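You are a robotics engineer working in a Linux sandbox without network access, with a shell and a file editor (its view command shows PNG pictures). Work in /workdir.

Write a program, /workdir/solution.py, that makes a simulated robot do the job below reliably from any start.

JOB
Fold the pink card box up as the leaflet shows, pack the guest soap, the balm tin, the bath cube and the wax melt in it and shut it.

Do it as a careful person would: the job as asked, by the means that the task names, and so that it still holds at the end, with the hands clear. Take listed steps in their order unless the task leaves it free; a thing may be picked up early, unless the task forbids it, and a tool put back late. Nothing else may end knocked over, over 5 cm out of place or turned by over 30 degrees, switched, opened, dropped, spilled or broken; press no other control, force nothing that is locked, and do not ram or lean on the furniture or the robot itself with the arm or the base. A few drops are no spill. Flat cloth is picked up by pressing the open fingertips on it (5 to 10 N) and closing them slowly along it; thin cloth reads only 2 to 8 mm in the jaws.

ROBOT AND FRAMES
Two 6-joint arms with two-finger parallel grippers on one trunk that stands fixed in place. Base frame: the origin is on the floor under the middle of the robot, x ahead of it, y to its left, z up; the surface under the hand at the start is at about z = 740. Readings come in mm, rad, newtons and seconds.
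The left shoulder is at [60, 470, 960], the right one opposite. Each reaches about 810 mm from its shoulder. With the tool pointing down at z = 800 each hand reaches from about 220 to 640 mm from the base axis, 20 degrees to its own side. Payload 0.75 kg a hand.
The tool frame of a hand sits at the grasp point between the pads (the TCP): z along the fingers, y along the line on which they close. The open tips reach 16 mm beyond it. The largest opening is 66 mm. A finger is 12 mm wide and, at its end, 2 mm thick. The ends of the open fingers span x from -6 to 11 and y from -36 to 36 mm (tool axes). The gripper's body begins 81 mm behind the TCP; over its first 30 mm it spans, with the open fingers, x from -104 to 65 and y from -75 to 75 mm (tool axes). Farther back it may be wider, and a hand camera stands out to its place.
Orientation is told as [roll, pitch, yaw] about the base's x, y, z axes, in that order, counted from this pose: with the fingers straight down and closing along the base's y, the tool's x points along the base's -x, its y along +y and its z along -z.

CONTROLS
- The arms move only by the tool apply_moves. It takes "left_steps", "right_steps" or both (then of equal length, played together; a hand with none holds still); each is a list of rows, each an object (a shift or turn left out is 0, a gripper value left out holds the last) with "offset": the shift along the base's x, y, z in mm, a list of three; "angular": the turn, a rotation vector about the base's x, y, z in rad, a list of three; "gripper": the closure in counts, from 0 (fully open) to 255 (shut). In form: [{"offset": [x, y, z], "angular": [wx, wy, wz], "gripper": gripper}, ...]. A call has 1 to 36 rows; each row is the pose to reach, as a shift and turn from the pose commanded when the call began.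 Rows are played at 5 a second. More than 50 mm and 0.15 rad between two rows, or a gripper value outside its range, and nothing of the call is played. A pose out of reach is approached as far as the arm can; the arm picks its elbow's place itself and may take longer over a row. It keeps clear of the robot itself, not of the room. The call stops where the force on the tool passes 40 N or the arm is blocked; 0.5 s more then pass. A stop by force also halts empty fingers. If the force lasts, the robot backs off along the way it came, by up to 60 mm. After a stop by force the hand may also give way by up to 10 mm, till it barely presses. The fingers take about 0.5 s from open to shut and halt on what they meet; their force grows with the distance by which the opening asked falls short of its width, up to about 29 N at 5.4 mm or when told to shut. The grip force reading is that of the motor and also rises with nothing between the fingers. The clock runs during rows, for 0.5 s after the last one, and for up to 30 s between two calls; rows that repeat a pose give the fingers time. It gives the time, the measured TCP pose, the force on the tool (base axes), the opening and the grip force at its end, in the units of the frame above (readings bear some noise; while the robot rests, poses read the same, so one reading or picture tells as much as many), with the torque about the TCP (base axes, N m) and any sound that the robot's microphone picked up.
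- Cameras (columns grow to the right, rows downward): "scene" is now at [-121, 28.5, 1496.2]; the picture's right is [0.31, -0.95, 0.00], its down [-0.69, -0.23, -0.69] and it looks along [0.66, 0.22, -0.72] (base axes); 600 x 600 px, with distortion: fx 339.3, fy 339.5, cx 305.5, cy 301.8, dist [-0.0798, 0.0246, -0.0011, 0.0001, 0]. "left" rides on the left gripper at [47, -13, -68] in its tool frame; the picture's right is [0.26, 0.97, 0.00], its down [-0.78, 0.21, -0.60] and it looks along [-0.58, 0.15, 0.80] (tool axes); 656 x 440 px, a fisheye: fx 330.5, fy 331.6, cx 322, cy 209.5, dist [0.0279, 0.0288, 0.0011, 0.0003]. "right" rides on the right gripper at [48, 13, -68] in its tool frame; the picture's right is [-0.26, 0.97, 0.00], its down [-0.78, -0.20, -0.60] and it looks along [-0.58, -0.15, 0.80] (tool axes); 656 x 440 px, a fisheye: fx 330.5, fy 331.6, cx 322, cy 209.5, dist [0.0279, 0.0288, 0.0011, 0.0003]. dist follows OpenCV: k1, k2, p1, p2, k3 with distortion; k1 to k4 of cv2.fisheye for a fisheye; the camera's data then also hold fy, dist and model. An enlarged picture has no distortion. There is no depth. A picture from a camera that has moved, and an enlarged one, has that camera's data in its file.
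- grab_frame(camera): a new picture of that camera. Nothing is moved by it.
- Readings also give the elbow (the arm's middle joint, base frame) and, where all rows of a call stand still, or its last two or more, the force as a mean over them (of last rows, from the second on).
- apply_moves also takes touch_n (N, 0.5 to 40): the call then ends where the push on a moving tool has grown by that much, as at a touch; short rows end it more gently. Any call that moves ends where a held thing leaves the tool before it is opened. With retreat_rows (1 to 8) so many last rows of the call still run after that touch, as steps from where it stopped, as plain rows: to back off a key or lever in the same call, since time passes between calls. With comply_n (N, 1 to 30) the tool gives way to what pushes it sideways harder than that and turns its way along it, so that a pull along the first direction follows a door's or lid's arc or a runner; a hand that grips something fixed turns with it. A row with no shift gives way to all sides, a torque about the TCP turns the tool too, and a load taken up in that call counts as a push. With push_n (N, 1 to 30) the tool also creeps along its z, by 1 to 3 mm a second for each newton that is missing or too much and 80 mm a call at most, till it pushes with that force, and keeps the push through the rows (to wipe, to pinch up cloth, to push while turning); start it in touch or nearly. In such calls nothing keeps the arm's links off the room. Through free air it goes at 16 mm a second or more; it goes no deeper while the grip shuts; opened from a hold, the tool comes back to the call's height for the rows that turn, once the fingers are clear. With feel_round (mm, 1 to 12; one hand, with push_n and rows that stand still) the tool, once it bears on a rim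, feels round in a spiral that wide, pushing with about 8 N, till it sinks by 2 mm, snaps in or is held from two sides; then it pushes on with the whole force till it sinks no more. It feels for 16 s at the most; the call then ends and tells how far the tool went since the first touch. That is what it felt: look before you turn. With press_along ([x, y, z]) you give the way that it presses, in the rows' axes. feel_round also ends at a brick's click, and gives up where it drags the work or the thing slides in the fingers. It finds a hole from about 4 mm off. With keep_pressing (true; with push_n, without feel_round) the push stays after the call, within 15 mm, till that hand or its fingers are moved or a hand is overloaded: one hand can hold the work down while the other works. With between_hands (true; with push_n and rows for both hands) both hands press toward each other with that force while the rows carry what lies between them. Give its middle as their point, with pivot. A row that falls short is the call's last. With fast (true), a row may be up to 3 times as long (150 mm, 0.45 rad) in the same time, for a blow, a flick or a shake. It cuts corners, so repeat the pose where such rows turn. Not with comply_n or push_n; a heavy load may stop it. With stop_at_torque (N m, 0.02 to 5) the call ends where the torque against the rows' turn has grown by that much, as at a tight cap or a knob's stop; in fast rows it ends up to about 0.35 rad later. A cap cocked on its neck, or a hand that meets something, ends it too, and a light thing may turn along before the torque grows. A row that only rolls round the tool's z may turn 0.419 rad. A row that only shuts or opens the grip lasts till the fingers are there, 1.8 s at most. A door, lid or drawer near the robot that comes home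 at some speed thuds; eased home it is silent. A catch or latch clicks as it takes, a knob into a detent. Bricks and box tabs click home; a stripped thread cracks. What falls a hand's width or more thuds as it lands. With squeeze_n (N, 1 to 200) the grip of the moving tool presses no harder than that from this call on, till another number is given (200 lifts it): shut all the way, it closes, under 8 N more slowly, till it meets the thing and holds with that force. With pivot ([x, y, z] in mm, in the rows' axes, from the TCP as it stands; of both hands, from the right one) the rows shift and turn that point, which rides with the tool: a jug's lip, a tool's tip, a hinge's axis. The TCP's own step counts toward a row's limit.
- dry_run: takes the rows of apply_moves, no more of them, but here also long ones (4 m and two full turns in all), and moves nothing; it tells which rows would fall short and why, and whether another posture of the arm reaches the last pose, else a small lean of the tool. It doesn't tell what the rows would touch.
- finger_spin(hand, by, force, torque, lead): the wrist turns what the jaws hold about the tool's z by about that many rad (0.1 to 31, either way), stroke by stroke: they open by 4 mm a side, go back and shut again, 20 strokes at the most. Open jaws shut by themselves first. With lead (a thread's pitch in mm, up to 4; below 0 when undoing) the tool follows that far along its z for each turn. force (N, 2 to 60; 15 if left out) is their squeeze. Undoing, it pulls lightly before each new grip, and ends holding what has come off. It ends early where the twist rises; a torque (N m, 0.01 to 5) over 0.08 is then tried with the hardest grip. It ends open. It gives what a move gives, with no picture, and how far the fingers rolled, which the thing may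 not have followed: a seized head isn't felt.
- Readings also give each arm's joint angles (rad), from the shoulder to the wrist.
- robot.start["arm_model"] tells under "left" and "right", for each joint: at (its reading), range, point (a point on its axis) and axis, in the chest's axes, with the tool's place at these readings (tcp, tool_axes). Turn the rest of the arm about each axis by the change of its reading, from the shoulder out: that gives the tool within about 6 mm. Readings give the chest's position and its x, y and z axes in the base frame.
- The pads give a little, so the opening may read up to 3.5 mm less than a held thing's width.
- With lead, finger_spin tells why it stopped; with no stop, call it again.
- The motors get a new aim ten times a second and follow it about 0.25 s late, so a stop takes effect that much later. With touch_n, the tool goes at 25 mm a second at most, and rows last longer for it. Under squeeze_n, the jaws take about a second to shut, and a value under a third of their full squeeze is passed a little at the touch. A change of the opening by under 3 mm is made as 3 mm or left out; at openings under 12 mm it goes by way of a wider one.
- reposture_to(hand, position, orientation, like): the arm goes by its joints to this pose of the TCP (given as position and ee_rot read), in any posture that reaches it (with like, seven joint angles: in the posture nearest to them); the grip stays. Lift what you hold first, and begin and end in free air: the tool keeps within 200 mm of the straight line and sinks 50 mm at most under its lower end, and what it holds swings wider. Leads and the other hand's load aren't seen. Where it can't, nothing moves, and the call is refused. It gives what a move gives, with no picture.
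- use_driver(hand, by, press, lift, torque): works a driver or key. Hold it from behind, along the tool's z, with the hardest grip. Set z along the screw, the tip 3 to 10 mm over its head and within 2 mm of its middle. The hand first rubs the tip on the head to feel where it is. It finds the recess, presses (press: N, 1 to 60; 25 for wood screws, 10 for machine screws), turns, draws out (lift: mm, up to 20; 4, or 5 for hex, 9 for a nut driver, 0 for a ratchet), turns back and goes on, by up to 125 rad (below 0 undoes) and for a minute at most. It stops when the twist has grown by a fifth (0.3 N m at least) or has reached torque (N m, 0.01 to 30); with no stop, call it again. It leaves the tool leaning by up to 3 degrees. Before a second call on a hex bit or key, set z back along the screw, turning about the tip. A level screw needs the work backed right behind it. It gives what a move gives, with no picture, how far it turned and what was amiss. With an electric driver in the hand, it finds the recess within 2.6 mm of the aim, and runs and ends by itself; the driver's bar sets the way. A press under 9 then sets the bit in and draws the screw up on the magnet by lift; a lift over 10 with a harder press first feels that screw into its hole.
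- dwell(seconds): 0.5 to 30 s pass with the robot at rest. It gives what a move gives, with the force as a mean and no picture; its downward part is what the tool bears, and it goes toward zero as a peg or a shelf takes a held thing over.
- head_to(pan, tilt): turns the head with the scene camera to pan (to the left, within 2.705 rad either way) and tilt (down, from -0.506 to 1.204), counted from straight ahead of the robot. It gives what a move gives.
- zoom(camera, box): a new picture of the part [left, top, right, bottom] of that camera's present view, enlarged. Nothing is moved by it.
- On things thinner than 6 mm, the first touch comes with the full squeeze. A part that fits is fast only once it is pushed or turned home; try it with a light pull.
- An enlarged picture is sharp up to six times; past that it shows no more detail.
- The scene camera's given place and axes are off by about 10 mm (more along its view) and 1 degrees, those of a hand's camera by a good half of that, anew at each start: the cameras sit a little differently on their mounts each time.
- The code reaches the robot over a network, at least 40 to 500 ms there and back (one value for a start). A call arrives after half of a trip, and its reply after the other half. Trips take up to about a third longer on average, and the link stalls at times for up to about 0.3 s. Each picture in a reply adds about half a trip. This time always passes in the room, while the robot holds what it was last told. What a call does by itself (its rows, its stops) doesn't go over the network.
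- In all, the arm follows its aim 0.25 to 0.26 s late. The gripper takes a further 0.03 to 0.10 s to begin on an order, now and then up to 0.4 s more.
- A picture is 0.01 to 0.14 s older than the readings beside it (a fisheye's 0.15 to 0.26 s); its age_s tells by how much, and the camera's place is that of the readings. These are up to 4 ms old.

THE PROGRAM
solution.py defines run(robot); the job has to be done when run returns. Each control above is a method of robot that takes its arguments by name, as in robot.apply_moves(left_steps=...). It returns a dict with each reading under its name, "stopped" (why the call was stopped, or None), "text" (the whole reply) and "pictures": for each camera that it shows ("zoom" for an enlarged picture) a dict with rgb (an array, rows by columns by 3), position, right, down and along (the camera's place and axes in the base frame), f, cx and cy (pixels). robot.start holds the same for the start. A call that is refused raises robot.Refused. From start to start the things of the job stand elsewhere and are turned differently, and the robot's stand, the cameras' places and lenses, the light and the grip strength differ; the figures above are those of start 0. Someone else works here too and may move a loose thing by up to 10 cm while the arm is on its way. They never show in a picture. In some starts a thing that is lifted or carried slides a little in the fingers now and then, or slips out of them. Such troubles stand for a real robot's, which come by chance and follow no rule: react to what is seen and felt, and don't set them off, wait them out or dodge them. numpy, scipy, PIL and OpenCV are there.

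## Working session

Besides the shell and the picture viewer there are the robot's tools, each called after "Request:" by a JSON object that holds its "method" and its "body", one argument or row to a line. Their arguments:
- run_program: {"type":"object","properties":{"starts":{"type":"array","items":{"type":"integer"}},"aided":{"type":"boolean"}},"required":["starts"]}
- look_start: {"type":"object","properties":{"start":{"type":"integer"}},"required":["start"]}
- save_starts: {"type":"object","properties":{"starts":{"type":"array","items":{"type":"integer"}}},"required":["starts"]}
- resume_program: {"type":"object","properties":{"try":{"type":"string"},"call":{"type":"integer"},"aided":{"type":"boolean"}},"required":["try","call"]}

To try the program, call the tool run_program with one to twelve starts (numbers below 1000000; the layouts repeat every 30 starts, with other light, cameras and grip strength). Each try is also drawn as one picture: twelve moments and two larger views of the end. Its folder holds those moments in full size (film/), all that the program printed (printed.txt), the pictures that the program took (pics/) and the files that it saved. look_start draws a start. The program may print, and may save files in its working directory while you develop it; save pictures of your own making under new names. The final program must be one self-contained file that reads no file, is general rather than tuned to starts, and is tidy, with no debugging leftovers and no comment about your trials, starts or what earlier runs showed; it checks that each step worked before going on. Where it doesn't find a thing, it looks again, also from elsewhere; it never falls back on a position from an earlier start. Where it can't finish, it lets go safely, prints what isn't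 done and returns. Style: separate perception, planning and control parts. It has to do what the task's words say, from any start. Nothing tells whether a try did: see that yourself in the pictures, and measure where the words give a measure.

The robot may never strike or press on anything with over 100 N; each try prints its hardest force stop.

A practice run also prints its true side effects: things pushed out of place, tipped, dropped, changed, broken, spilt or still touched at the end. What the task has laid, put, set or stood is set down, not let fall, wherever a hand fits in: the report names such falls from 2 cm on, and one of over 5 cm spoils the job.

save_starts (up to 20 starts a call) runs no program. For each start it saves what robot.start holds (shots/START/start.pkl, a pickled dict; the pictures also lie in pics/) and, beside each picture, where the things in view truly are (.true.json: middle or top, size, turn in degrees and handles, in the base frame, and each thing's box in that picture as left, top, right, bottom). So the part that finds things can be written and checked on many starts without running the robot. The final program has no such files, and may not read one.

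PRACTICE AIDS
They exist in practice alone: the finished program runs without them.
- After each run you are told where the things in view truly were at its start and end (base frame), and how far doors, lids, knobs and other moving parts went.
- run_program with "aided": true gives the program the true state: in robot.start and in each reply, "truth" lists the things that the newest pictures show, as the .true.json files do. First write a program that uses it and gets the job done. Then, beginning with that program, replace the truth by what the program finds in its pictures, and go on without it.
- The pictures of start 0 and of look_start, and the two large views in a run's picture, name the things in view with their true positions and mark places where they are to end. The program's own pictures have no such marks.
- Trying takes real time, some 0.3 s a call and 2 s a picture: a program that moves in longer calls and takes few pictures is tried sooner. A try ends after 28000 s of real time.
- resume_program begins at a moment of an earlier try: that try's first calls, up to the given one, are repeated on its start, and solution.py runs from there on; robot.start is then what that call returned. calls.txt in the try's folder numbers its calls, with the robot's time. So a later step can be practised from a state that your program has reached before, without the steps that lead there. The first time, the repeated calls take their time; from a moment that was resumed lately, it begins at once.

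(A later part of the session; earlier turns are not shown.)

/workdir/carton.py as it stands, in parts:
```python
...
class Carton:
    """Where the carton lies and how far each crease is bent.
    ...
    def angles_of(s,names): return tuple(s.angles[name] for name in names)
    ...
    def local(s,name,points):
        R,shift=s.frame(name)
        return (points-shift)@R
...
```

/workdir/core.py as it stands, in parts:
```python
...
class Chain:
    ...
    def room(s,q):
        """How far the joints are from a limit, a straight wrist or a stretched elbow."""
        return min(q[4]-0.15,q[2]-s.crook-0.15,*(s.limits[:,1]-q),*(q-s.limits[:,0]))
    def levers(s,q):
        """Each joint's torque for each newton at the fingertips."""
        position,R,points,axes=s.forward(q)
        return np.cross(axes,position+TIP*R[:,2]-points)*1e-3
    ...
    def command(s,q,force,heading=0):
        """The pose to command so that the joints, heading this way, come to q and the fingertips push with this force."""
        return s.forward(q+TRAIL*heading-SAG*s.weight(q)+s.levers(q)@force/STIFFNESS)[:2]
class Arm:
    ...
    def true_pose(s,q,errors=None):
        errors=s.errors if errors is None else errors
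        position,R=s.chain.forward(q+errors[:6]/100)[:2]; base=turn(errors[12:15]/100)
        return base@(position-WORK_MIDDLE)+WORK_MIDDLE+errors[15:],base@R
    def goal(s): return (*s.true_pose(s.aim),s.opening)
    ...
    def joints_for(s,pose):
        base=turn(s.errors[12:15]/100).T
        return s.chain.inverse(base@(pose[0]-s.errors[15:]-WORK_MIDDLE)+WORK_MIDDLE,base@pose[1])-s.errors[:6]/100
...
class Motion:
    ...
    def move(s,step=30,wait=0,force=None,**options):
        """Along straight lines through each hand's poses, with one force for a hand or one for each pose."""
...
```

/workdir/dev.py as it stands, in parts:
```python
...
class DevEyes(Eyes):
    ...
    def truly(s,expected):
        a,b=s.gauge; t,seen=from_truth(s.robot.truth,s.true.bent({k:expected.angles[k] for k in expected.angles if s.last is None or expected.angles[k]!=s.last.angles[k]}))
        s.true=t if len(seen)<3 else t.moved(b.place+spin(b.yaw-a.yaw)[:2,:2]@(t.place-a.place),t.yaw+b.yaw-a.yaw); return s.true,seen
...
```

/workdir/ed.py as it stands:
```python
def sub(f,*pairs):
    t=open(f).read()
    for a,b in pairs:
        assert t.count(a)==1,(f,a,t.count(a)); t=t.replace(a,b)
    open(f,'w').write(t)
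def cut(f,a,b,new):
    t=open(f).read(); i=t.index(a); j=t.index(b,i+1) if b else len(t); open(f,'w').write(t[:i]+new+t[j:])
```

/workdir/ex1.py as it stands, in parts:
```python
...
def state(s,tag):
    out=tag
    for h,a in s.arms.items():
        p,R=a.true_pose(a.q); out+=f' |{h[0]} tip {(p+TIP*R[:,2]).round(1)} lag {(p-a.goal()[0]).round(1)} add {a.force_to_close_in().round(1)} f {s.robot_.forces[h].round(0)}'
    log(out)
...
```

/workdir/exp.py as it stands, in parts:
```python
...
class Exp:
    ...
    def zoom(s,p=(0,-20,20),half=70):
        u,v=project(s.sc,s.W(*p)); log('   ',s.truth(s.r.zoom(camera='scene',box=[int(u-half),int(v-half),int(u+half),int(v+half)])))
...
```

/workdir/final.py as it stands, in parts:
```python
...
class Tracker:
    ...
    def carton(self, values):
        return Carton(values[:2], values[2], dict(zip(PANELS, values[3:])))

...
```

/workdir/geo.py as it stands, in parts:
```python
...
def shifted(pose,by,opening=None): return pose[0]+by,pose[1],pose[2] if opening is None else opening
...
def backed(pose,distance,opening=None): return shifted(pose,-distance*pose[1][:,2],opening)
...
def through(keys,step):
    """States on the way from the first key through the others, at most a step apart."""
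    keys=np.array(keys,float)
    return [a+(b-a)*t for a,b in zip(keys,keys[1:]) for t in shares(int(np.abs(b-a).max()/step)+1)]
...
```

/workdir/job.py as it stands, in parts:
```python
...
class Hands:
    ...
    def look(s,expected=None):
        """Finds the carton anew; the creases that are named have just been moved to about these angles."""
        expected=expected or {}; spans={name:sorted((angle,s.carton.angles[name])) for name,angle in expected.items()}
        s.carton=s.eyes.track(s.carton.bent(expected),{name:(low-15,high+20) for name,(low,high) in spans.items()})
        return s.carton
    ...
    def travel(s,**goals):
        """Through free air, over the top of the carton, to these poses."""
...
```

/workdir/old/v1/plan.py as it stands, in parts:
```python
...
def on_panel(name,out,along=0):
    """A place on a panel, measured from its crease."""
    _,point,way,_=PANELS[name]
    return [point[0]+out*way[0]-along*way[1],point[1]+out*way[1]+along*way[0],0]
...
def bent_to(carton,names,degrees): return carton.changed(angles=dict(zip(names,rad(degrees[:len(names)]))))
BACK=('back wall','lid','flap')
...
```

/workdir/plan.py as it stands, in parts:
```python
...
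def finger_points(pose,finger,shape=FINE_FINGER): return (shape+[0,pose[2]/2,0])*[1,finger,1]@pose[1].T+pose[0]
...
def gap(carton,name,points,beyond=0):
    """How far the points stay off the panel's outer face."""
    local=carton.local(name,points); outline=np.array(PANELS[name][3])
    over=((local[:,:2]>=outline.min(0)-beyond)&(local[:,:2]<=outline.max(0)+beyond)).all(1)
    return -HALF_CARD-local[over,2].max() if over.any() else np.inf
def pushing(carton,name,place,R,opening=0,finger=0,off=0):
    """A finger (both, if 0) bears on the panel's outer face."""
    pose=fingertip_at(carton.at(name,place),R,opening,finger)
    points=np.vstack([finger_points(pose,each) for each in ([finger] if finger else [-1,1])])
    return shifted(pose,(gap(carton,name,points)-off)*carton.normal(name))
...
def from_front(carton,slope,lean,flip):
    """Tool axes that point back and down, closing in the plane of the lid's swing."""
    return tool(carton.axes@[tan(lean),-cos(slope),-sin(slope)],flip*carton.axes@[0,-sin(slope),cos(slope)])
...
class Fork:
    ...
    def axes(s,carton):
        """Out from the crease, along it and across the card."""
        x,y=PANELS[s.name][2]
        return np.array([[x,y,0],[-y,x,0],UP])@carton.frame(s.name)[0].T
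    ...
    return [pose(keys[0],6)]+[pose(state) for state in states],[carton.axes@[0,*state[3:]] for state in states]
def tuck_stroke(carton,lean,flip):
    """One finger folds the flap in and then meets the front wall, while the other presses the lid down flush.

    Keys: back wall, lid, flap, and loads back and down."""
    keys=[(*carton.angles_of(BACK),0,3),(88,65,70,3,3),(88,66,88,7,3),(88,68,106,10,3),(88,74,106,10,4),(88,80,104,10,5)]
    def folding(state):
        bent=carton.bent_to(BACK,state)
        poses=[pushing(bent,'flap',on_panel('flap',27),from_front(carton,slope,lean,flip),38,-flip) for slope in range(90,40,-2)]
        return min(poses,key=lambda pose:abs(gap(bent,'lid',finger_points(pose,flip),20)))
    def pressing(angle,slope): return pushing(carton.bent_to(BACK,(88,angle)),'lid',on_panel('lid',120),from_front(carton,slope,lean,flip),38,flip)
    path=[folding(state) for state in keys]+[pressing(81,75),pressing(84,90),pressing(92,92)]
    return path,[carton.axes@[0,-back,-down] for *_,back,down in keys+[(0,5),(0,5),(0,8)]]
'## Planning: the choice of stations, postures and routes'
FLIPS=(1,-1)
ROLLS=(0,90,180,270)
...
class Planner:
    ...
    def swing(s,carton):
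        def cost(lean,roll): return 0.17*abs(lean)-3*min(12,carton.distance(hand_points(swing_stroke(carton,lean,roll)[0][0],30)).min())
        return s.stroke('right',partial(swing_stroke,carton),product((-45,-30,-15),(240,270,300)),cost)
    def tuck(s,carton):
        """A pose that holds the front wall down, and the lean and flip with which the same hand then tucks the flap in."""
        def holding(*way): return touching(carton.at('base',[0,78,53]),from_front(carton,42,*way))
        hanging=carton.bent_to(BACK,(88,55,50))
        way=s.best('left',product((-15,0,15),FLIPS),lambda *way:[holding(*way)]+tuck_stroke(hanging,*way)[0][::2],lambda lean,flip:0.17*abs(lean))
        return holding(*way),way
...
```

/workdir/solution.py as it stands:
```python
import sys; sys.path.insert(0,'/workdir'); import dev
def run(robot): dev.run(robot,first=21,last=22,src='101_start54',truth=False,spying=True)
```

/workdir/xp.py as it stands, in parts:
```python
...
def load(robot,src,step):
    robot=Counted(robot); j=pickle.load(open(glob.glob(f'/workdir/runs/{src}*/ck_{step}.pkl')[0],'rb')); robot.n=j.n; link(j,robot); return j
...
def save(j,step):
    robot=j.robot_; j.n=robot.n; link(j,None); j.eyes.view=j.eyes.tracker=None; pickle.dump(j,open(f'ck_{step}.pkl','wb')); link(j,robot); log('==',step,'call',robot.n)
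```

View /workdir/tmp/a.png

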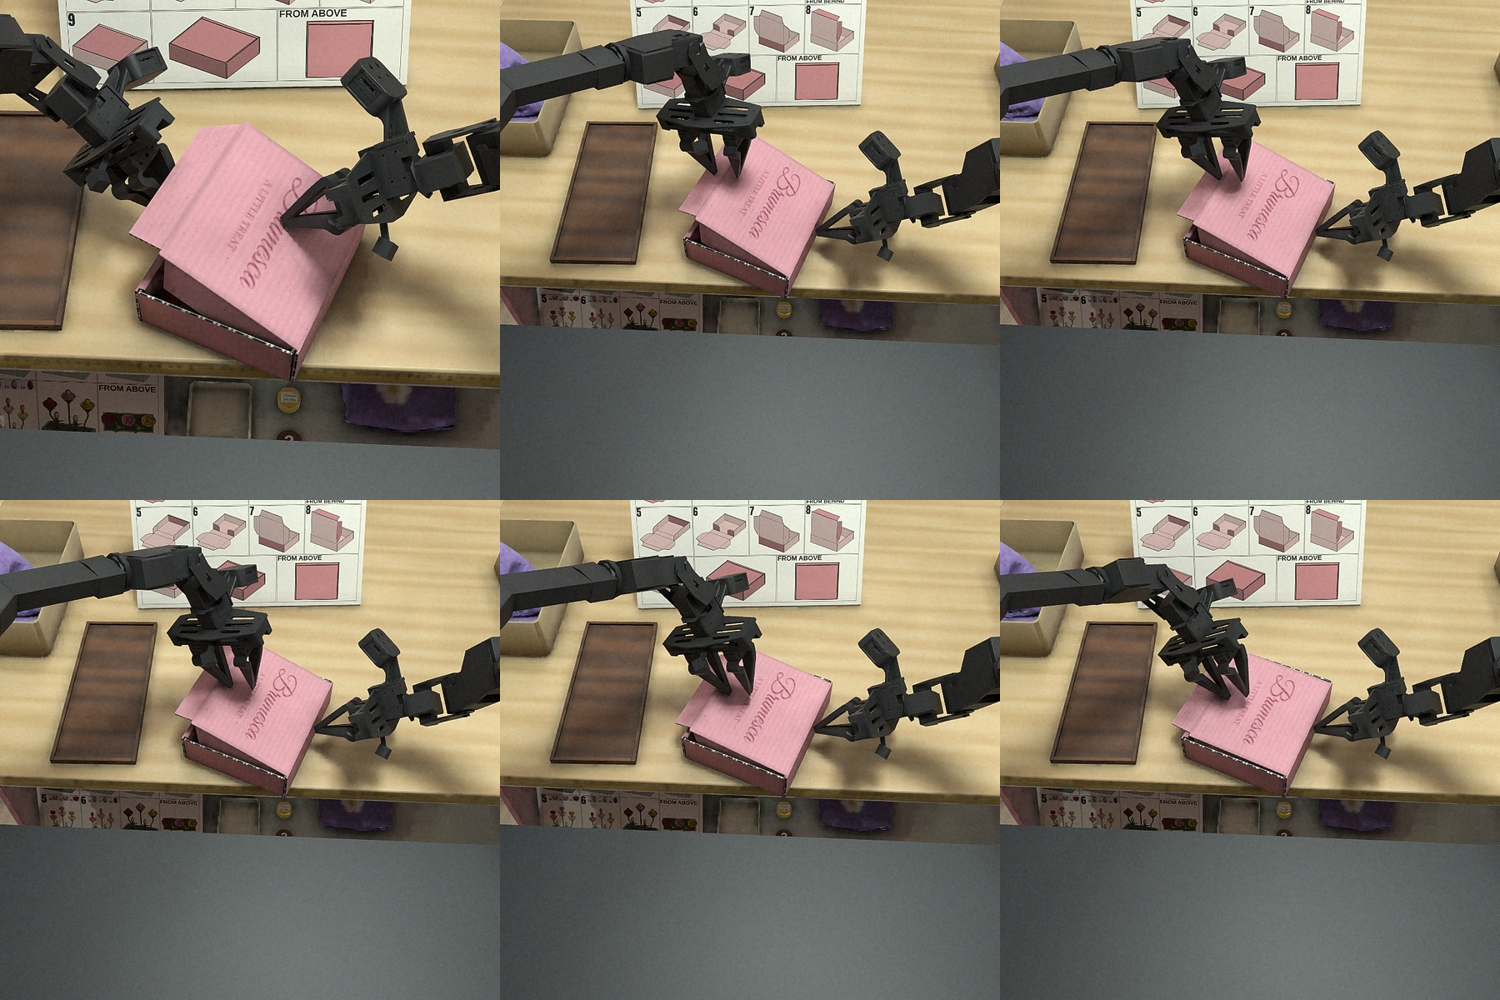

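```bash
cd /workdir
python3 - <<'E'
from ed import *
cut('plan.py','def tuck_stroke(','\'## Planning: the choice of stations','''def tuck_stroke(carton,lean,flip):
    """One finger folds the flap in and then meets the front wall, while the other presses the lid down flush.

    The first finger only keeps its hold on the flap as long as it bears the lid alone.
    Keys: back wall, lid, flap, height of the other finger over the lid, and loads back and down."""
    keys=[(*carton.angles_of(BACK),12,0,2),(88,66,66,12,3,2),(88,67,88,9,7,2),(88,68,106,3,10,3),(88,74,106,0,10,4),(88,80,104,0,10,5)]
    def folding(state):
        bent=carton.bent_to(BACK,state); place=on_panel('flap',np.interp(state[2],[66,100],[31,27]))
        poses=[pushing(bent,'flap',place,from_front(carton,slope,lean,flip),38,-flip) for slope in range(90,40,-2)]
        return min(poses,key=lambda pose:abs(gap(bent,'lid',finger_points(pose,flip),20)-state[3]))
    def pressing(angle,slope): return pushing(carton.bent_to(BACK,(88,angle)),'lid',on_panel('lid',120),from_front(carton,slope,lean,flip),38,flip)
    path=[folding(state) for state in keys]+[pressing(81,75),pressing(84,90),pressing(92,92)]
    return path,[carton.axes@[0,-back,-down] for *_,back,down in keys+[(0,5),(0,5),(0,8)]]
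''')
E
python3 - <<'E'
import sys; sys.path.insert(0,'/workdir')
from plan import *
np.set_printoptions(precision=1,suppress=True)
c=Carton((0,0),0).bent_to(BACK,(89,66,44))
path,loads=tuck_stroke(c,0,-1)
for p in path:
    o=finger_points(p,1)[4*2]; i=finger_points(p,-1)[8]
    print(np.degrees(np.arctan2(-p[1][2,2],-p[1][1,2])).round(),(o-c.centre)[1:],(i-c.centre)[1:])
E
grep -n "def cut" -A6 ed.py; sed -n '/^def tuck_stroke/,/^FLIPS/p' plan.py | tail -5
```

```text
54.0 [ 86.3 107.6] [ 55.6 129.9]
42.0 [79.1 99.5] [ 53.7 127.8]
42.0 [69.6 91.1] [ 44.2 119.3]
60.0 [61.7 86.8] [ 28.8 105.8]
62.0 [64.7 71.4] [31.1 89.3]
54.0 [66.9 55.9] [36.2 78.2]
75.0 [70.9 65.5] [34.2 75.3]
90.0 [73.4 69.2] [35.4 69.2]
92.0 [74.7 53.9] [36.7 52.5]
6:def cut(f,a,b,new):
7-    t=open(f).read(); i=t.index(a); j=t.index(b,i+1) if b else len(t); open(f,'w').write(t[:i]+new+t[j:])
    def pressing(angle,slope): return pushing(carton.bent_to(BACK,(88,angle)),'lid',on_panel('lid',120),from_front(carton,slope,lean,flip),38,flip)
    path=[folding(state) for state in keys]+[pressing(81,75),pressing(84,90),pressing(92,92)]
    return path,[carton.axes@[0,-back,-down] for *_,back,down in keys+[(0,5),(0,5),(0,8)]]
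'## Planning: the choice of stations, postures and routes'
FLIPS=(1,-1)
```

Request:
{"method": "resume_program", "body": {
  "try": "101_start54",
  "call": 284,
  "aided": true
}}

```text
start 54: the program ran to its end; ended at 888 s after 82 calls; force stops 0; side effects: none; picture: runs/103_start54/film.png
truly, at the start (base frame, mm): pink card box middle [457.0, -28.0, 741.0], turned -171.0 degrees; guest soap middle [376.0, 271.0, 757.0], turned -84.0 degrees; pink card box inside top [458.0, -30.0, 743.0], turned -171.0 degrees; balm tin middle [445.0, 251.0, 755.0], turned -88.0 degrees; bath cube middle [510.0, 283.0, 758.0], turned -95.0 degrees; wax melt middle [578.0, 265.0, 755.0], turned -82.0 degrees; pink card box right side middle [337.0, -47.0, 741.0], turned to 0.0 degrees (shut 90.0, open 0.0); treat tray middle [477.0, 258.0, 745.0], turned -88.0 degrees; pink card box right back ear middle [353.0, -152.0, 741.0], turned to 0.0 degrees (shut 90.0, open 0.0); pink card box right front ear middle [321.0, 60.0, 741.0], turned to -0.0 degrees (shut 90.0, open 0.0); pink card box back wall middle [474.0, -134.0, 741.0], turned to -0.0 degrees (shut 90.0, open 0.0); pink card box inner wall middle [433.0, 134.0, 741.0], turned to -0.0 degrees (shut 90.0, open 0.0); pink card box front wall middle [441.0, 78.0, 741.0], turned to -0.0 degrees (shut 90.0, open 0.0); pink card box right lid wing middle [379.0, -255.0, 741.0], turned to 0.0 degrees (shut 90.0, open 0.0); pink card box wall top middle [437.0, 106.0, 741.0], turned to -0.0 degrees (shut 90.0, open 0.0); pink card box lid middle [489.0, -235.0, 741.0], turned to 0.0 degrees (shut 90.0, open 0.0)
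truly, at the end (base frame, mm): pink card box middle [427.0, 18.0, 741.0], turned 161.0 degrees; guest soap middle [379.0, 15.0, 754.0], turned -115.0 degrees; balm tin middle [455.0, -20.0, 752.0], turned -101.0 degrees; bath cube middle [474.0, 29.0, 755.0], turned -111.0 degrees; wax melt middle [402.0, 66.0, 752.0], turned -115.0 degrees; treat tray middle [477.0, 258.0, 745.0], turned -88.0 degrees; pink card box lid flap middle [455.0, 102.0, 801.0], turned to 22.7 degrees (shut 90.0, open 0.0); pink card box wall top middle [452.0, 92.0, 793.0], turned to 83.6 degrees (shut 90.0, open 0.0); blue jeans middle [681.0, -565.0, 780.0], its own corners (two of the hem, then the upper outer ends) [[550.0, -588.0, 785.0], [656.0, -664.0, 769.0], [760.0, -664.0, 746.0], [707.0, -566.0, 750.0]], the middle of its top edge [765.0, -579.0, 745.0], 22% lying open; pink card box front wall middle [453.0, 95.0, 767.0], turned to 89.5 degrees (shut 90.0, open 0.0); purple t-shirt middle [675.0, 494.0, 780.0], its own corners (two of the hem, then the upper outer ends) [[671.0, 414.0, 746.0], [652.0, 489.0, 745.0], [773.0, 510.0, 745.0], [602.0, 433.0, 747.0]], the middle of its top edge [727.0, 584.0, 745.0], 17% lying open; orders basket middle [685.0, -565.0, 782.0], turned 0.0 degrees; pink card box inner wall middle [451.0, 89.0, 768.0], turned to 95.5 degrees (shut 90.0, open 0.0); returns basket middle [685.0, 485.0, 782.0], turned 0.0 degrees; pink card box right lid wing middle [338.0, 45.0, 780.0], turned to 89.0 degrees (shut 90.0, open 0.0); pink card box right side middle [336.0, 49.0, 767.0], turned to 91.5 degrees (shut 90.0, open 0.0)
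truly, parts that move: pink card box right side turns from 90 (shut) to 0 (open) degrees: 0 at the start, 0 to 91.5 on the way, 91.5 at the end; pink card box right back ear turns from 90 (shut) to 0 (open) degrees: 0 at the start, 0 to 90.8 on the way, 89.5 at the end; pink card box right front ear turns from 90 (shut) to 0 (open) degrees: -0 at the start, -0 to 90.9 on the way, 89.6 at the end; pink card box back wall turns from 90 (shut) to 0 (open) degrees: -0 at the start, -0 to 90.4 on the way, 87.7 at the end; pink card box inner wall turns from 90 (shut) to 0 (open) degrees: -0 at the start, -0 to 99.4 on the way, 95.5 at the end; pink card box front wall turns from 90 (shut) to 0 (open) degrees: -0 at the start, -0 to 90.6 on the way, 89.5 at the end; pink card box right lid wing turns from 90 (shut) to 0 (open) degrees: 0 at the start, 0 to 89.8 on the way, 89 at the end; pink card box wall top turns from 90 (shut) to 0 (open) degrees: -0 at the start, -0 to 84.1 on the way, 83.6 at the end
```

```bash
cd /workdir; cat runs/103*/log.txt | sed 's/array//g; s/fbe=90 nbe=90//' | cut -c1-140 | head -24
```

```text
== 21 call 284 t 0
  plan left (0, -1) margin 30
  plan right (-15, 300) margin 30
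    289 (407,0,-22.9) B=88 L=67  
      spy (406,1,-22.8) P=57  [([ 1.,  2., -0.]), ([1., 2., 1.])] [1.8 0.6 3.6] [-4.1 -4.8  4.7] lid flap=57 back wall=88 lid=68
      spy (407,1,-23.3) P=78  [([4., 4., 1.]), ([2., 3., 2.])] [-8.   9.   3.5] [-5.3 -6.1  2.6] lid flap=78 back wall=89 lid=68
      spy (408,1,-23.8) L=75 P=68  [([9., 7., 1.]), ([4., 3., 2.])] [-6.9 15.7  2.5] [-4.7 -9.   3.3] back wall=89 lid flap=68 lid=75
      spy (409,2,-23.8) L=83 P=63 fbe=90 nbe=89 [([10.,  8., -1.]), ([4., 3., 2.])] [4.4 6.3 3.5] [-1.3 -6.1  1.2] back wall=88 lid flap=63 
      spy (409,2,-23.6) L=88 fbe=89 nbe=89 [([10.,  9.,  5.]), ([4., 3., 2.])] [ 3.4  7.2 12. ] [-2.2 -6.1  0.6] back wall=88 lid flap=40 li
      spy (408,2,-23.2) L=87 P=37 fbe=90 nbe=91 [([ 3.,  6., -5.]), ([4., 3., 3.])] [-8.5  9.   1.8] [-0.1 -1.7  2. ] back wall=89 lid flap=
      spy (408,2,-23.2) L=86 P=37  [([ 1.,  3., -5.]), ([3., 3., 3.])] [-3.1  4.6  1.7] [-1.1 -1.1  1.3] back wall=89 lid flap=37 lid=86
      spy (408,2,-23.3) L=90 P=12  [([2., 1., 5.]), ([3., 3., 2.])] [-7.3  9.3 12.3] [-2.2 -4.7  1.2] back wall=88 lid flap=12 lid=90
    312 (409,2,-23.1) B=47 L=52 P=106 ERR P+76 
  plan left (0, -1) margin 30
  plan right (-15, 270) margin 30
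  !! SETBACK the carton cannot be made out
    328 (431,12,-15.8) B=50 L=54 P=29 fbe=50 nbe=53   fw~
  plan left (0, -1) margin 30
    grip left 8.5 lag 0.9
    333 (416,2,-20.9)  ERR fbe-38 nbe-33 
  plan left (0, -1) margin 30
  plan right (-15, 270) margin 30
    339 (422,4,-18.3) B=84 L=71 P=27 ERR fbe-39 q0.89
      spy (423,7,-18.5) T=84 I=96 L=76 P=38  nw=89 [([-1., -1., -1.]), ([2., 2., 2.])] [ 1.9 -0.8  4.4] [-3.5 -4.9  1.9] lid flap=38 back wa
```

```bash
cd /workdir && python3 - <<'E'
from PIL import Image
import glob
fs=sorted(glob.glob('/workdir/runs/103_start54/pics/*zoom.png'),key=lambda p:int(p.split('/')[-1].split('_')[0]))[:8]
W=Image.new('RGB',(1500,1000))
for i,f in enumerate(fs[2:8]): W.paste(Image.open(f).convert('RGB').crop((20,20,380,380)).resize((500,500)),(500*(i%3),500*(i//3)))
W.save('/workdir/tmp/a.png')
E
sed -n 1,20p runs/103_start54/calls.txt | cut -c1-100; python3 - <<'E'
import sys,pickle; sys.path.insert(0,'/workdir')
from dev import *
np.set_printoptions(precision=2,suppress=True)
j=pickle.load(open('/workdir/runs/101_start54/ck_21.pkl','rb')); a=j.arms['left']; print(a.errors)
c=j.carton.bent_to(BACK,(88,67,44))
path,loads=tuck_stroke(c,0,-1)
for p,l in zip(path,loads):
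    q=a.joints_for(p); print(q,a.chain.room(q).round(2),(a.chain.command(q,l)[0]-a.chain.command(q,0*l)[0])@c.axes, np.abs(a.chain.levers(q)@c.axes[:,1]))
E
```

```text
1 4.0 s apply_moves
2 5.4 s head_to
3 5.8 s grab_frame
4 6.8 s zoom
5 16.0 s apply_moves
6 18.4 s apply_moves
7 18.8 s grab_frame
8 24.2 s apply_moves
9 24.6 s grab_frame
10 28.4 s apply_moves
11 28.8 s grab_frame
12 35.4 s apply_moves
13 35.8 s grab_frame
14 40.6 s apply_moves
15 41.0 s grab_frame
16 45.7 s apply_moves
17 46.0 s grab_frame
18 51.9 s apply_moves
19 60.2 s apply_moves
20 62.1 s apply_moves
[  1.45  -0.22  -0.33  -2.66  -3.99  -2.24   0.9   -0.66   0.06 -12.42
   0.01   5.32  -0.12   0.43  -0.01  -2.     0.32  -0.6 ]
[ 0.58  0.7   1.27  0.71  1.18 -0.07] 0.52 [-0.97  0.76 -3.38] [0.5  0.02 0.05 0.16 0.02 0.  ]
[ 0.53  0.74  1.33  0.96  1.19 -0.28] 0.48 [-2.08 -3.09 -2.41] [0.5  0.01 0.03 0.12 0.04 0.  ]
[ 0.54  0.76  1.32  0.97  1.17 -0.28] 0.46 [-3.62 -8.11 -0.91] [0.5  0.02 0.04 0.12 0.04 0.  ]
[0.67 0.75 1.21 0.59 1.14 0.06] 0.47 [ -5.54 -13.37  -0.7 ] [0.5  0.03 0.08 0.17 0.01 0.  ]
[0.67 0.77 1.21 0.56 1.11 0.07] 0.45 [ -6.05 -13.1   -2.28] [0.5  0.04 0.08 0.17 0.01 0.  ]
[ 0.62  0.8   1.28  0.75  1.08 -0.12] 0.42 [ -6.63 -11.74  -4.17] [0.5  0.03 0.07 0.15 0.02 0.  ]
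[0.74 0.81 1.12 0.29 1.18 0.28] 0.41 [-2.8   1.84 -7.89] [0.5  0.05 0.11 0.19 0.05 0.  ]
[0.84 0.89 0.94 0.02 1.35 0.47] 0.33 [-2.58  1.28 -7.57] [0.5  0.06 0.12 0.19 0.09 0.  ]
[ 0.85  0.92  0.93 -0.01  1.35  0.49] 0.3 [ -4.43   2.05 -11.96] [0.5  0.07 0.13 0.19 0.09 0.  ]
```

View /workdir/tmp/a.png

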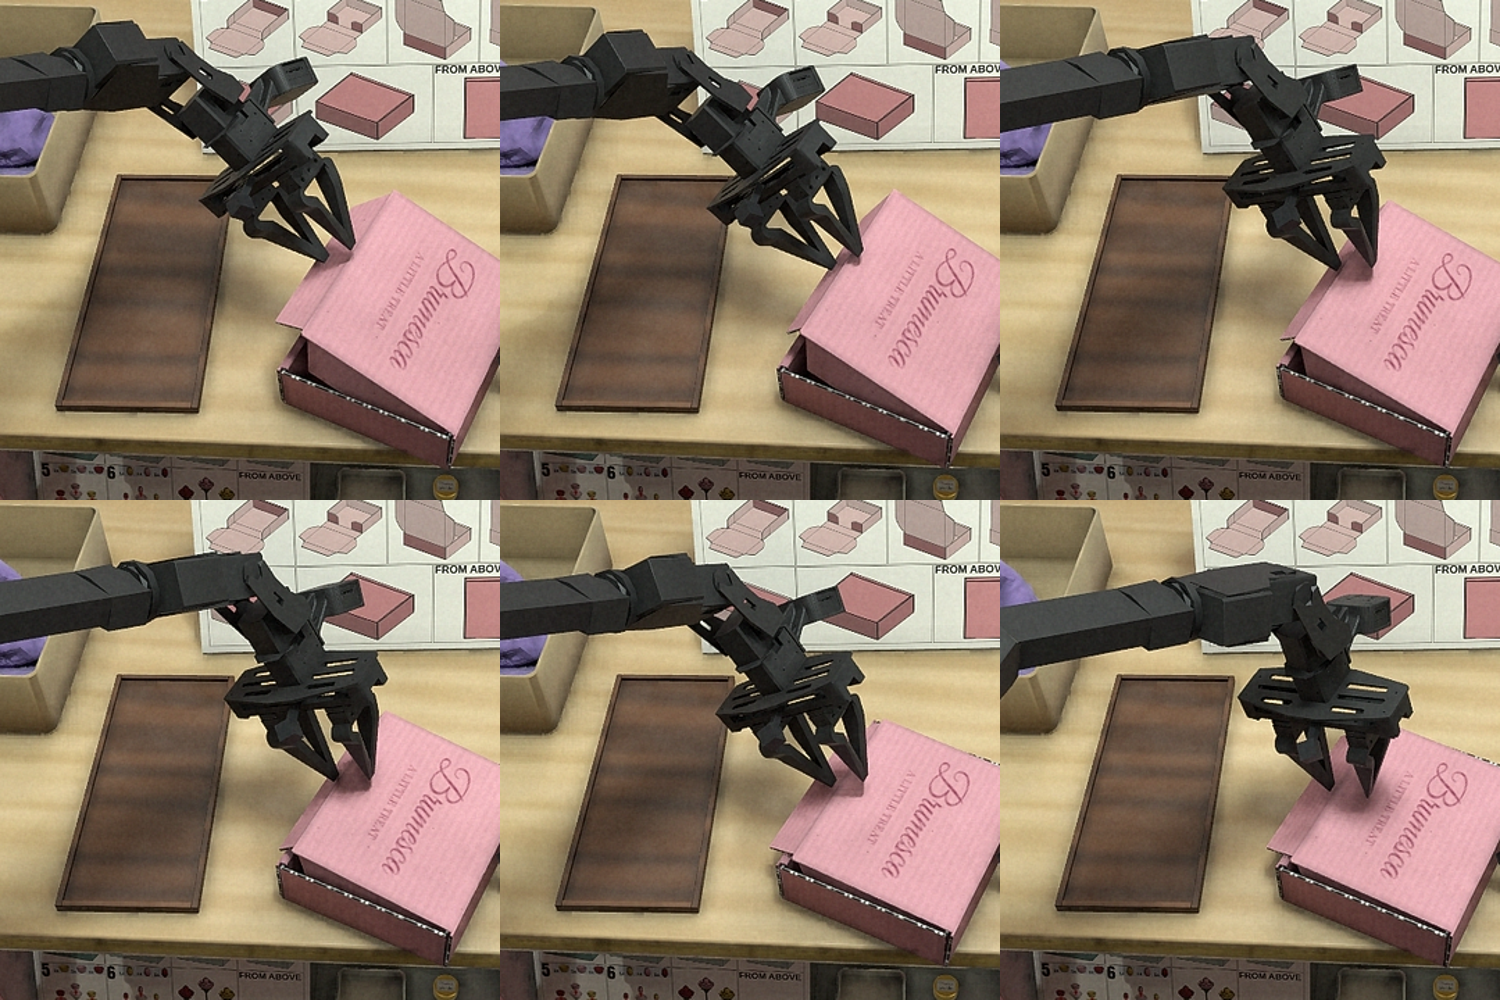

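```bash
cd /workdir && cat > ex1.py <<'E'
from xp import *
def run(robot):
    s=load(robot,'101_start54',21)
    carton=s.carton; ahead=carton.axes[:,1]; holding,way=s.plan.tuck(carton); (first,*path),loads=s.plan.swing(carton)
    s.travel(left=shifted(holding,25*UP),right=backed(first,115)); s.move(left=[holding],right=[backed(first,50)],step=15)
    s.move(left=[holding],right=[first],force={'left':-18*UP},step=20)
    s.move(left=[holding],right=path,force={'left':[-18*UP-(load@ahead)*ahead for load in loads],'right':loads},step=15)
    carton=s.look({'back wall':89,'lid':63}); lean,flip=way
    keys=[(*carton.angles_of(BACK),0,2),(88,66,66,3,2),(88,66,88,6,2),(88,66,106,9,2),(88,74,106,9,3),(88,80,104,9,4)]
    states=keys[:1]+through(keys,9)
    def folding(state): return pushing(carton.bent_to(BACK,state),'flap',on_panel('flap',np.interp(state[2],[66,100],[32,30])),from_front(carton,52,lean,flip),38,-flip)
    touch,*tuck=[folding(st) for st in states]; weight,*loads=[carton.axes@[0,-b,-d] for *_,b,d in states]
    out=shifted(holding,50*ahead+8*UP)
    def report(tag):
        r=s.robot_.zoom(camera='scene',box=[220,230,360,370]); t,_=s.eyes.truly(s.carton); a=s.arms['left']; p=(*a.true_pose(a.q),a.width)
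        o=finger_points(p,-flip)[8]; i=finger_points(p,flip)[8]; lo=t.local('flap',o); li=t.local('lid',i)
        log(tag,'B%.0f L%.0f P%.0f'%t.angles_of(BACK),'box %.1f'%((t.centre-carton.centre)@ahead),'outer',carton.local('base',o)[1:],'d %.1f off %.1f'%(-285.7-lo[1],-lo[2]-1.4),'inner gap %.1f'%(-li[2]-1.4),'lag',((p[0]-a.goal()[0])@carton.axes)[1:],'f',(s.robot_.forces['left']@carton.axes)[1:])
    s.move(left=[out,shifted(out,15*ahead+75*UP),shifted(touch,25*UP)],right=path[-1:],force={'right':ahead-5*UP},step=25); report('above')
    s.move(left=[touch],force={'left':weight},step=9); report('touch')
    behind=pushing(carton.bent({'back wall':88}),'back wall',on_panel('back wall',38),path[-1][1])
    s.move(right=[shifted(path[-1],10*UP-10*ahead),shifted(behind,45*UP-25*ahead),shifted(behind,-15*ahead),behind],step=20); report('behind')
    for pose,load,st in zip(tuck,loads,states[1:]):
        s.move(left=[pose],right=[behind],force={'left':load,'right':max(4,-load@ahead)*ahead},step=6,wait=1); report(st[:3].round())
E
echo "import sys; sys.path.insert(0,'/workdir'); from ex1 import run" > solution.py
```

```text
(no output)
```

Request:
{"method": "resume_program", "body": {
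  "try": "101_start54",
  "call": 284,
  "aided": true
}}

```text
start 54: the program crashed; ended at 740 s after 0 calls; force stops 0; side effects: none; picture: runs/104_start54/film.png
truly, at the start (base frame, mm): pink card box middle [457.0, -28.0, 741.0], turned -171.0 degrees; guest soap middle [376.0, 271.0, 757.0], turned -84.0 degrees; pink card box inside top [458.0, -30.0, 743.0], turned -171.0 degrees; balm tin middle [445.0, 251.0, 755.0], turned -88.0 degrees; bath cube middle [510.0, 283.0, 758.0], turned -95.0 degrees; wax melt middle [578.0, 265.0, 755.0], turned -82.0 degrees; pink card box right side middle [337.0, -47.0, 741.0], turned to 0.0 degrees (shut 90.0, open 0.0); treat tray middle [477.0, 258.0, 745.0], turned -88.0 degrees; pink card box right back ear middle [353.0, -152.0, 741.0], turned to 0.0 degrees (shut 90.0, open 0.0); pink card box right front ear middle [321.0, 60.0, 741.0], turned to -0.0 degrees (shut 90.0, open 0.0); pink card box back wall middle [474.0, -134.0, 741.0], turned to -0.0 degrees (shut 90.0, open 0.0); pink card box inner wall middle [433.0, 134.0, 741.0], turned to -0.0 degrees (shut 90.0, open 0.0); pink card box front wall middle [441.0, 78.0, 741.0], turned to -0.0 degrees (shut 90.0, open 0.0); pink card box right lid wing middle [379.0, -255.0, 741.0], turned to 0.0 degrees (shut 90.0, open 0.0); pink card box wall top middle [437.0, 106.0, 741.0], turned to -0.0 degrees (shut 90.0, open 0.0); pink card box lid middle [489.0, -235.0, 741.0], turned to 0.0 degrees (shut 90.0, open 0.0)
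truly, at the end (base frame, mm): pink card box middle [402.0, 1.0, 741.0], turned 157.0 degrees; guest soap middle [351.0, -16.0, 754.0], turned -113.0 degrees; pink card box inside top [401.0, -1.0, 743.0], turned 157.0 degrees; balm tin middle [426.0, -43.0, 752.0], turned -112.0 degrees; bath cube middle [450.0, 9.0, 755.0], turned -115.0 degrees; wax melt middle [376.0, 39.0, 752.0], turned -115.0 degrees; pink card box lid flap middle [306.0, -230.0, 881.0], turned to 42.4 degrees (shut 90.0, open 0.0); pink card box left lid wing middle [418.0, -198.0, 829.0], turned to 92.0 degrees (shut 90.0, open 0.0); pink card box lid middle [330.0, -172.0, 811.0], turned to 14.0 degrees (shut 90.0, open 0.0); treat tray middle [477.0, 258.0, 745.0], turned -88.0 degrees; pink card box right lid wing middle [248.0, -128.0, 829.0], turned to 88.9 degrees (shut 90.0, open 0.0); pink card box right front ear middle [370.0, 99.0, 768.0], turned to 89.6 degrees (shut 90.0, open 0.0); pink card box back wall middle [362.0, -96.0, 752.0], turned to 25.1 degrees (shut 90.0, open 0.0); pink card box left back ear middle [434.0, -100.0, 767.0], turned to 85.0 degrees (shut 90.0, open 0.0); blue jeans middle [681.0, -565.0, 780.0], its own corners (two of the hem, then the upper outer ends) [[550.0, -588.0, 785.0], [656.0, -664.0, 769.0], [760.0, -664.0, 746.0], [707.0, -566.0, 750.0]], the middle of its top edge [765.0, -579.0, 745.0], 22% lying open; purple t-shirt middle [675.0, 494.0, 780.0], its own corners (two of the hem, then the upper outer ends) [[671.0, 414.0, 746.0], [652.0, 489.0, 745.0], [773.0, 510.0, 745.0], [602.0, 433.0, 747.0]], the middle of its top edge [727.0, 584.0, 745.0], 17% lying open
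truly, parts that move: pink card box right side turns from 90 (shut) to 0 (open) degrees: 0 at the start, 0 to 0 on the way, 0 at the end; pink card box right back ear turns from 90 (shut) to 0 (open) degrees: 0 at the start, 0 to 0 on the way, 0 at the end; pink card box right front ear turns from 90 (shut) to 0 (open) degrees: -0 at the start, -0 to 89.6 on the way, 89.6 at the end; pink card box back wall turns from 90 (shut) to 0 (open) degrees: -0 at the start, -0 to 25.1 on the way, 25.1 at the end; pink card box inner wall turns from 90 (shut) to 0 (open) degrees: -0 at the start, -0 to -0 on the way, -0 at the end; pink card box front wall turns from 90 (shut) to 0 (open) degrees: -0 at the start, -0 to -0 on the way, -0 at the end; pink card box right lid wing turns from 90 (shut) to 0 (open) degrees: 0 at the start, 0 to 88.9 on the way, 88.9 at the end; pink card box wall top turns from 90 (shut) to 0 (open) degrees: -0 at the start, -0 to -0 on the way, -0 at the end
Traceback (most recent call last):
  File "/workdir/ex1.py", line 3, in run
    s=load(robot,'101_start54',21)
      ^^^^
UnboundLocalError: cannot access local variable 'load' where it is not associated with a value
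```

```bash
cd /workdir; cat runs/104*/log.txt | cut -c1-160 | head -30
```

```text
cat: 'runs/104*/log.txt': No such file or directory
```

```bash
cd /workdir && sed -i "s/s=load(robot/import xp; s=xp.load(robot/" ex1.py && python3 -c "import ex1"
```

```text
(no output)
```

Request:
{"method": "resume_program", "body": {
  "try": "101_start54",
  "call": 284,
  "aided": true
}}

```text
start 54: the program ran to its end; ended at 784 s after 33 calls; force stops 0; side effects: treat box back is still touched; treat box lid is still touched; treat box flap is still touched; picture: runs/105_start54/film.png
truly, at the start (base frame, mm): pink card box middle [457.0, -28.0, 741.0], turned -171.0 degrees; guest soap middle [376.0, 271.0, 757.0], turned -84.0 degrees; pink card box inside top [458.0, -30.0, 743.0], turned -171.0 degrees; balm tin middle [445.0, 251.0, 755.0], turned -88.0 degrees; bath cube middle [510.0, 283.0, 758.0], turned -95.0 degrees; wax melt middle [578.0, 265.0, 755.0], turned -82.0 degrees; pink card box right side middle [337.0, -47.0, 741.0], turned to 0.0 degrees (shut 90.0, open 0.0); treat tray middle [477.0, 258.0, 745.0], turned -88.0 degrees; pink card box right back ear middle [353.0, -152.0, 741.0], turned to 0.0 degrees (shut 90.0, open 0.0); pink card box right front ear middle [321.0, 60.0, 741.0], turned to -0.0 degrees (shut 90.0, open 0.0); pink card box back wall middle [474.0, -134.0, 741.0], turned to -0.0 degrees (shut 90.0, open 0.0); pink card box inner wall middle [433.0, 134.0, 741.0], turned to -0.0 degrees (shut 90.0, open 0.0); pink card box front wall middle [441.0, 78.0, 741.0], turned to -0.0 degrees (shut 90.0, open 0.0); pink card box right lid wing middle [379.0, -255.0, 741.0], turned to 0.0 degrees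 (shut 90.0, open 0.0); pink card box wall top middle [437.0, 106.0, 741.0], turned to -0.0 degrees (shut 90.0, open 0.0); pink card box lid middle [489.0, -235.0, 741.0], turned to 0.0 degrees (shut 90.0, open 0.0)
truly, at the end (base frame, mm): pink card box middle [405.0, 2.0, 741.0], turned 157.0 degrees; guest soap middle [354.0, -14.0, 754.0], turned -114.0 degrees; pink card box inside top [404.0, 0.0, 743.0], turned 157.0 degrees; balm tin middle [429.0, -42.0, 752.0], turned -113.0 degrees; bath cube middle [452.0, 10.0, 755.0], turned -115.0 degrees; wax melt middle [379.0, 41.0, 752.0], turned -116.0 degrees; pink card box lid flap middle [430.0, 62.0, 802.0], turned to 111.3 degrees (shut 90.0, open 0.0); pink card box wall top middle [436.0, 74.0, 793.0], turned to 79.8 degrees (shut 90.0, open 0.0); pink card box back wall middle [372.0, -73.0, 767.0], turned to 90.5 degrees (shut 90.0, open 0.0); pink card box inner wall middle [434.0, 71.0, 769.0], turned to 99.2 degrees (shut 90.0, open 0.0); pink card box front wall middle [437.0, 77.0, 767.0], turned to 89.5 degrees (shut 90.0, open 0.0); pink card box lid middle [402.0, -4.0, 808.0], turned to 78.1 degrees (shut 90.0, open 0.0); pink card box left back ear middle [436.0, -97.0, 767.0], turned to 90.0 degrees (shut 90.0, open 0.0); pink card box right back ear middle [311.0, -43.0, 768.0], turned to 90.0 degrees (shut 90.0, open 0.0); pink card box left lid wing middle [489.0, -33.0, 789.0], turned to 91.9 degrees (shut 90.0, open 0.0); pink card box right lid wing middle [320.0, 39.0, 789.0], turned to 88.9 degrees (shut 90.0, open 0.0)
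truly, parts that move: pink card box right side turns from 90 (shut) to 0 (open) degrees: 0 at the start, 0 to 88.7 on the way, 88.7 at the end; pink card box right back ear turns from 90 (shut) to 0 (open) degrees: 0 at the start, 0 to 90 on the way, 90 at the end; pink card box right front ear turns from 90 (shut) to 0 (open) degrees: -0 at the start, -0 to 90.4 on the way, 89.6 at the end; pink card box back wall turns from 90 (shut) to 0 (open) degrees: -0 at the start, -0 to 90.5 on the way, 90.5 at the end; pink card box inner wall turns from 90 (shut) to 0 (open) degrees: -0 at the start, -0 to 99.4 on the way, 99.2 at the end; pink card box front wall turns from 90 (shut) to 0 (open) degrees: -0 at the start, -0 to 90.2 on the way, 89.5 at the end; pink card box right lid wing turns from 90 (shut) to 0 (open) degrees: 0 at the start, 0 to 88.9 on the way, 88.9 at the end; pink card box wall top turns from 90 (shut) to 0 (open) degrees: -0 at the start, -0 to 79.8 on the way, 79.8 at the end
```

```bash
cd /workdir; cat runs/105*/log.txt | cut -c1-160 | head -30
```

```text
  plan left (0, -1) margin 30
  plan right (-15, 300) margin 30
    289 (406,0,-22.9) B=88 L=66  
above B88 L68 P42 box 0.0 outer [ 86.1 133.7] d 21.6 off 27.3 inner gap 39.2 lag [-0.3 -0.5] f [ 2.  -0.6]
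touch B88 L68 P42 box 0.0 outer [ 87.8 107.3] d 31.6 off 2.8 inner gap 14.3 lag [ 1.2 -1.9] f [0.2 2.5]
behind B88 L68 P43 box -0.0 outer [ 87.8 106.4] d 32.9 off 1.4 inner gap 12.2 lag [ 1.2 -2.8] f [0.5 2.8]
[88. 66. 50.] B90 L66 P45 box -0.1 outer [ 87.8 104.3] d 30.8 off 1.3 inner gap 12.4 lag [ 2.9 -1.1] f [0.4 3.4]
[88. 66. 58.] B90 L66 P51 box -0.1 outer [ 86.6 100.1] d 29.9 off 0.8 inner gap 10.6 lag [ 3.9 -1.7] f [1.3 4.4]
[88. 66. 66.] B90 L67 P54 box -0.1 outer [85.5 95.6] d 28.2 off 0.6 inner gap 10.3 lag [ 5.5 -3. ] f [3.4 3.9]
[88. 66. 73.] B90 L67 P62 box 0.5 outer [82.3 94. ] d 27.5 off 0.1 inner gap 8.5 lag [ 5.3 -1.8] f [5.2 2.9]
[88. 66. 81.] B89 L67 P73 box 1.0 outer [78.  93.5] d 27.5 off 0.3 inner gap 6.9 lag [4.3 0. ] f [5.9 3.8]
[88. 66. 88.] B89 L67 P79 box 1.4 outer [75.3 92.3] d 27.6 off -0.1 inner gap 6.2 lag [5.  0.8] f [6.4 3. ]
[88. 66. 94.] B88 L67 P86 box 1.5 outer [72.5 91.4] d 28.0 off 0.1 inner gap 5.4 lag [5.3 1.1] f [7.4 2.5]
[ 88.  66. 100.] B89 L66 P92 box 1.6 outer [69.2 91.1] d 27.2 off -0.3 inner gap 6.0 lag [5.  1.6] f [8.3 2.2]
[ 88.  66. 106.] B88 L64 P104 box 1.9 outer [63. 91.] d 33.4 off -0.2 inner gap 1.3 lag [2.1 2.3] f [5.6 3.1]
[ 88.  74. 106.] B90 L70 P113 box 2.3 outer [63.9 70.6] d 32.3 off -0.6 inner gap 0.7 lag [-0.5  2.1] f [2.  4.7]
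[ 88.  80. 104.] B90 L78 P111 box 2.2 outer [67.2 53.4] d 28.4 off -0.6 inner gap 0.9 lag [0.6 0.6] f [2.1 4.9]
```

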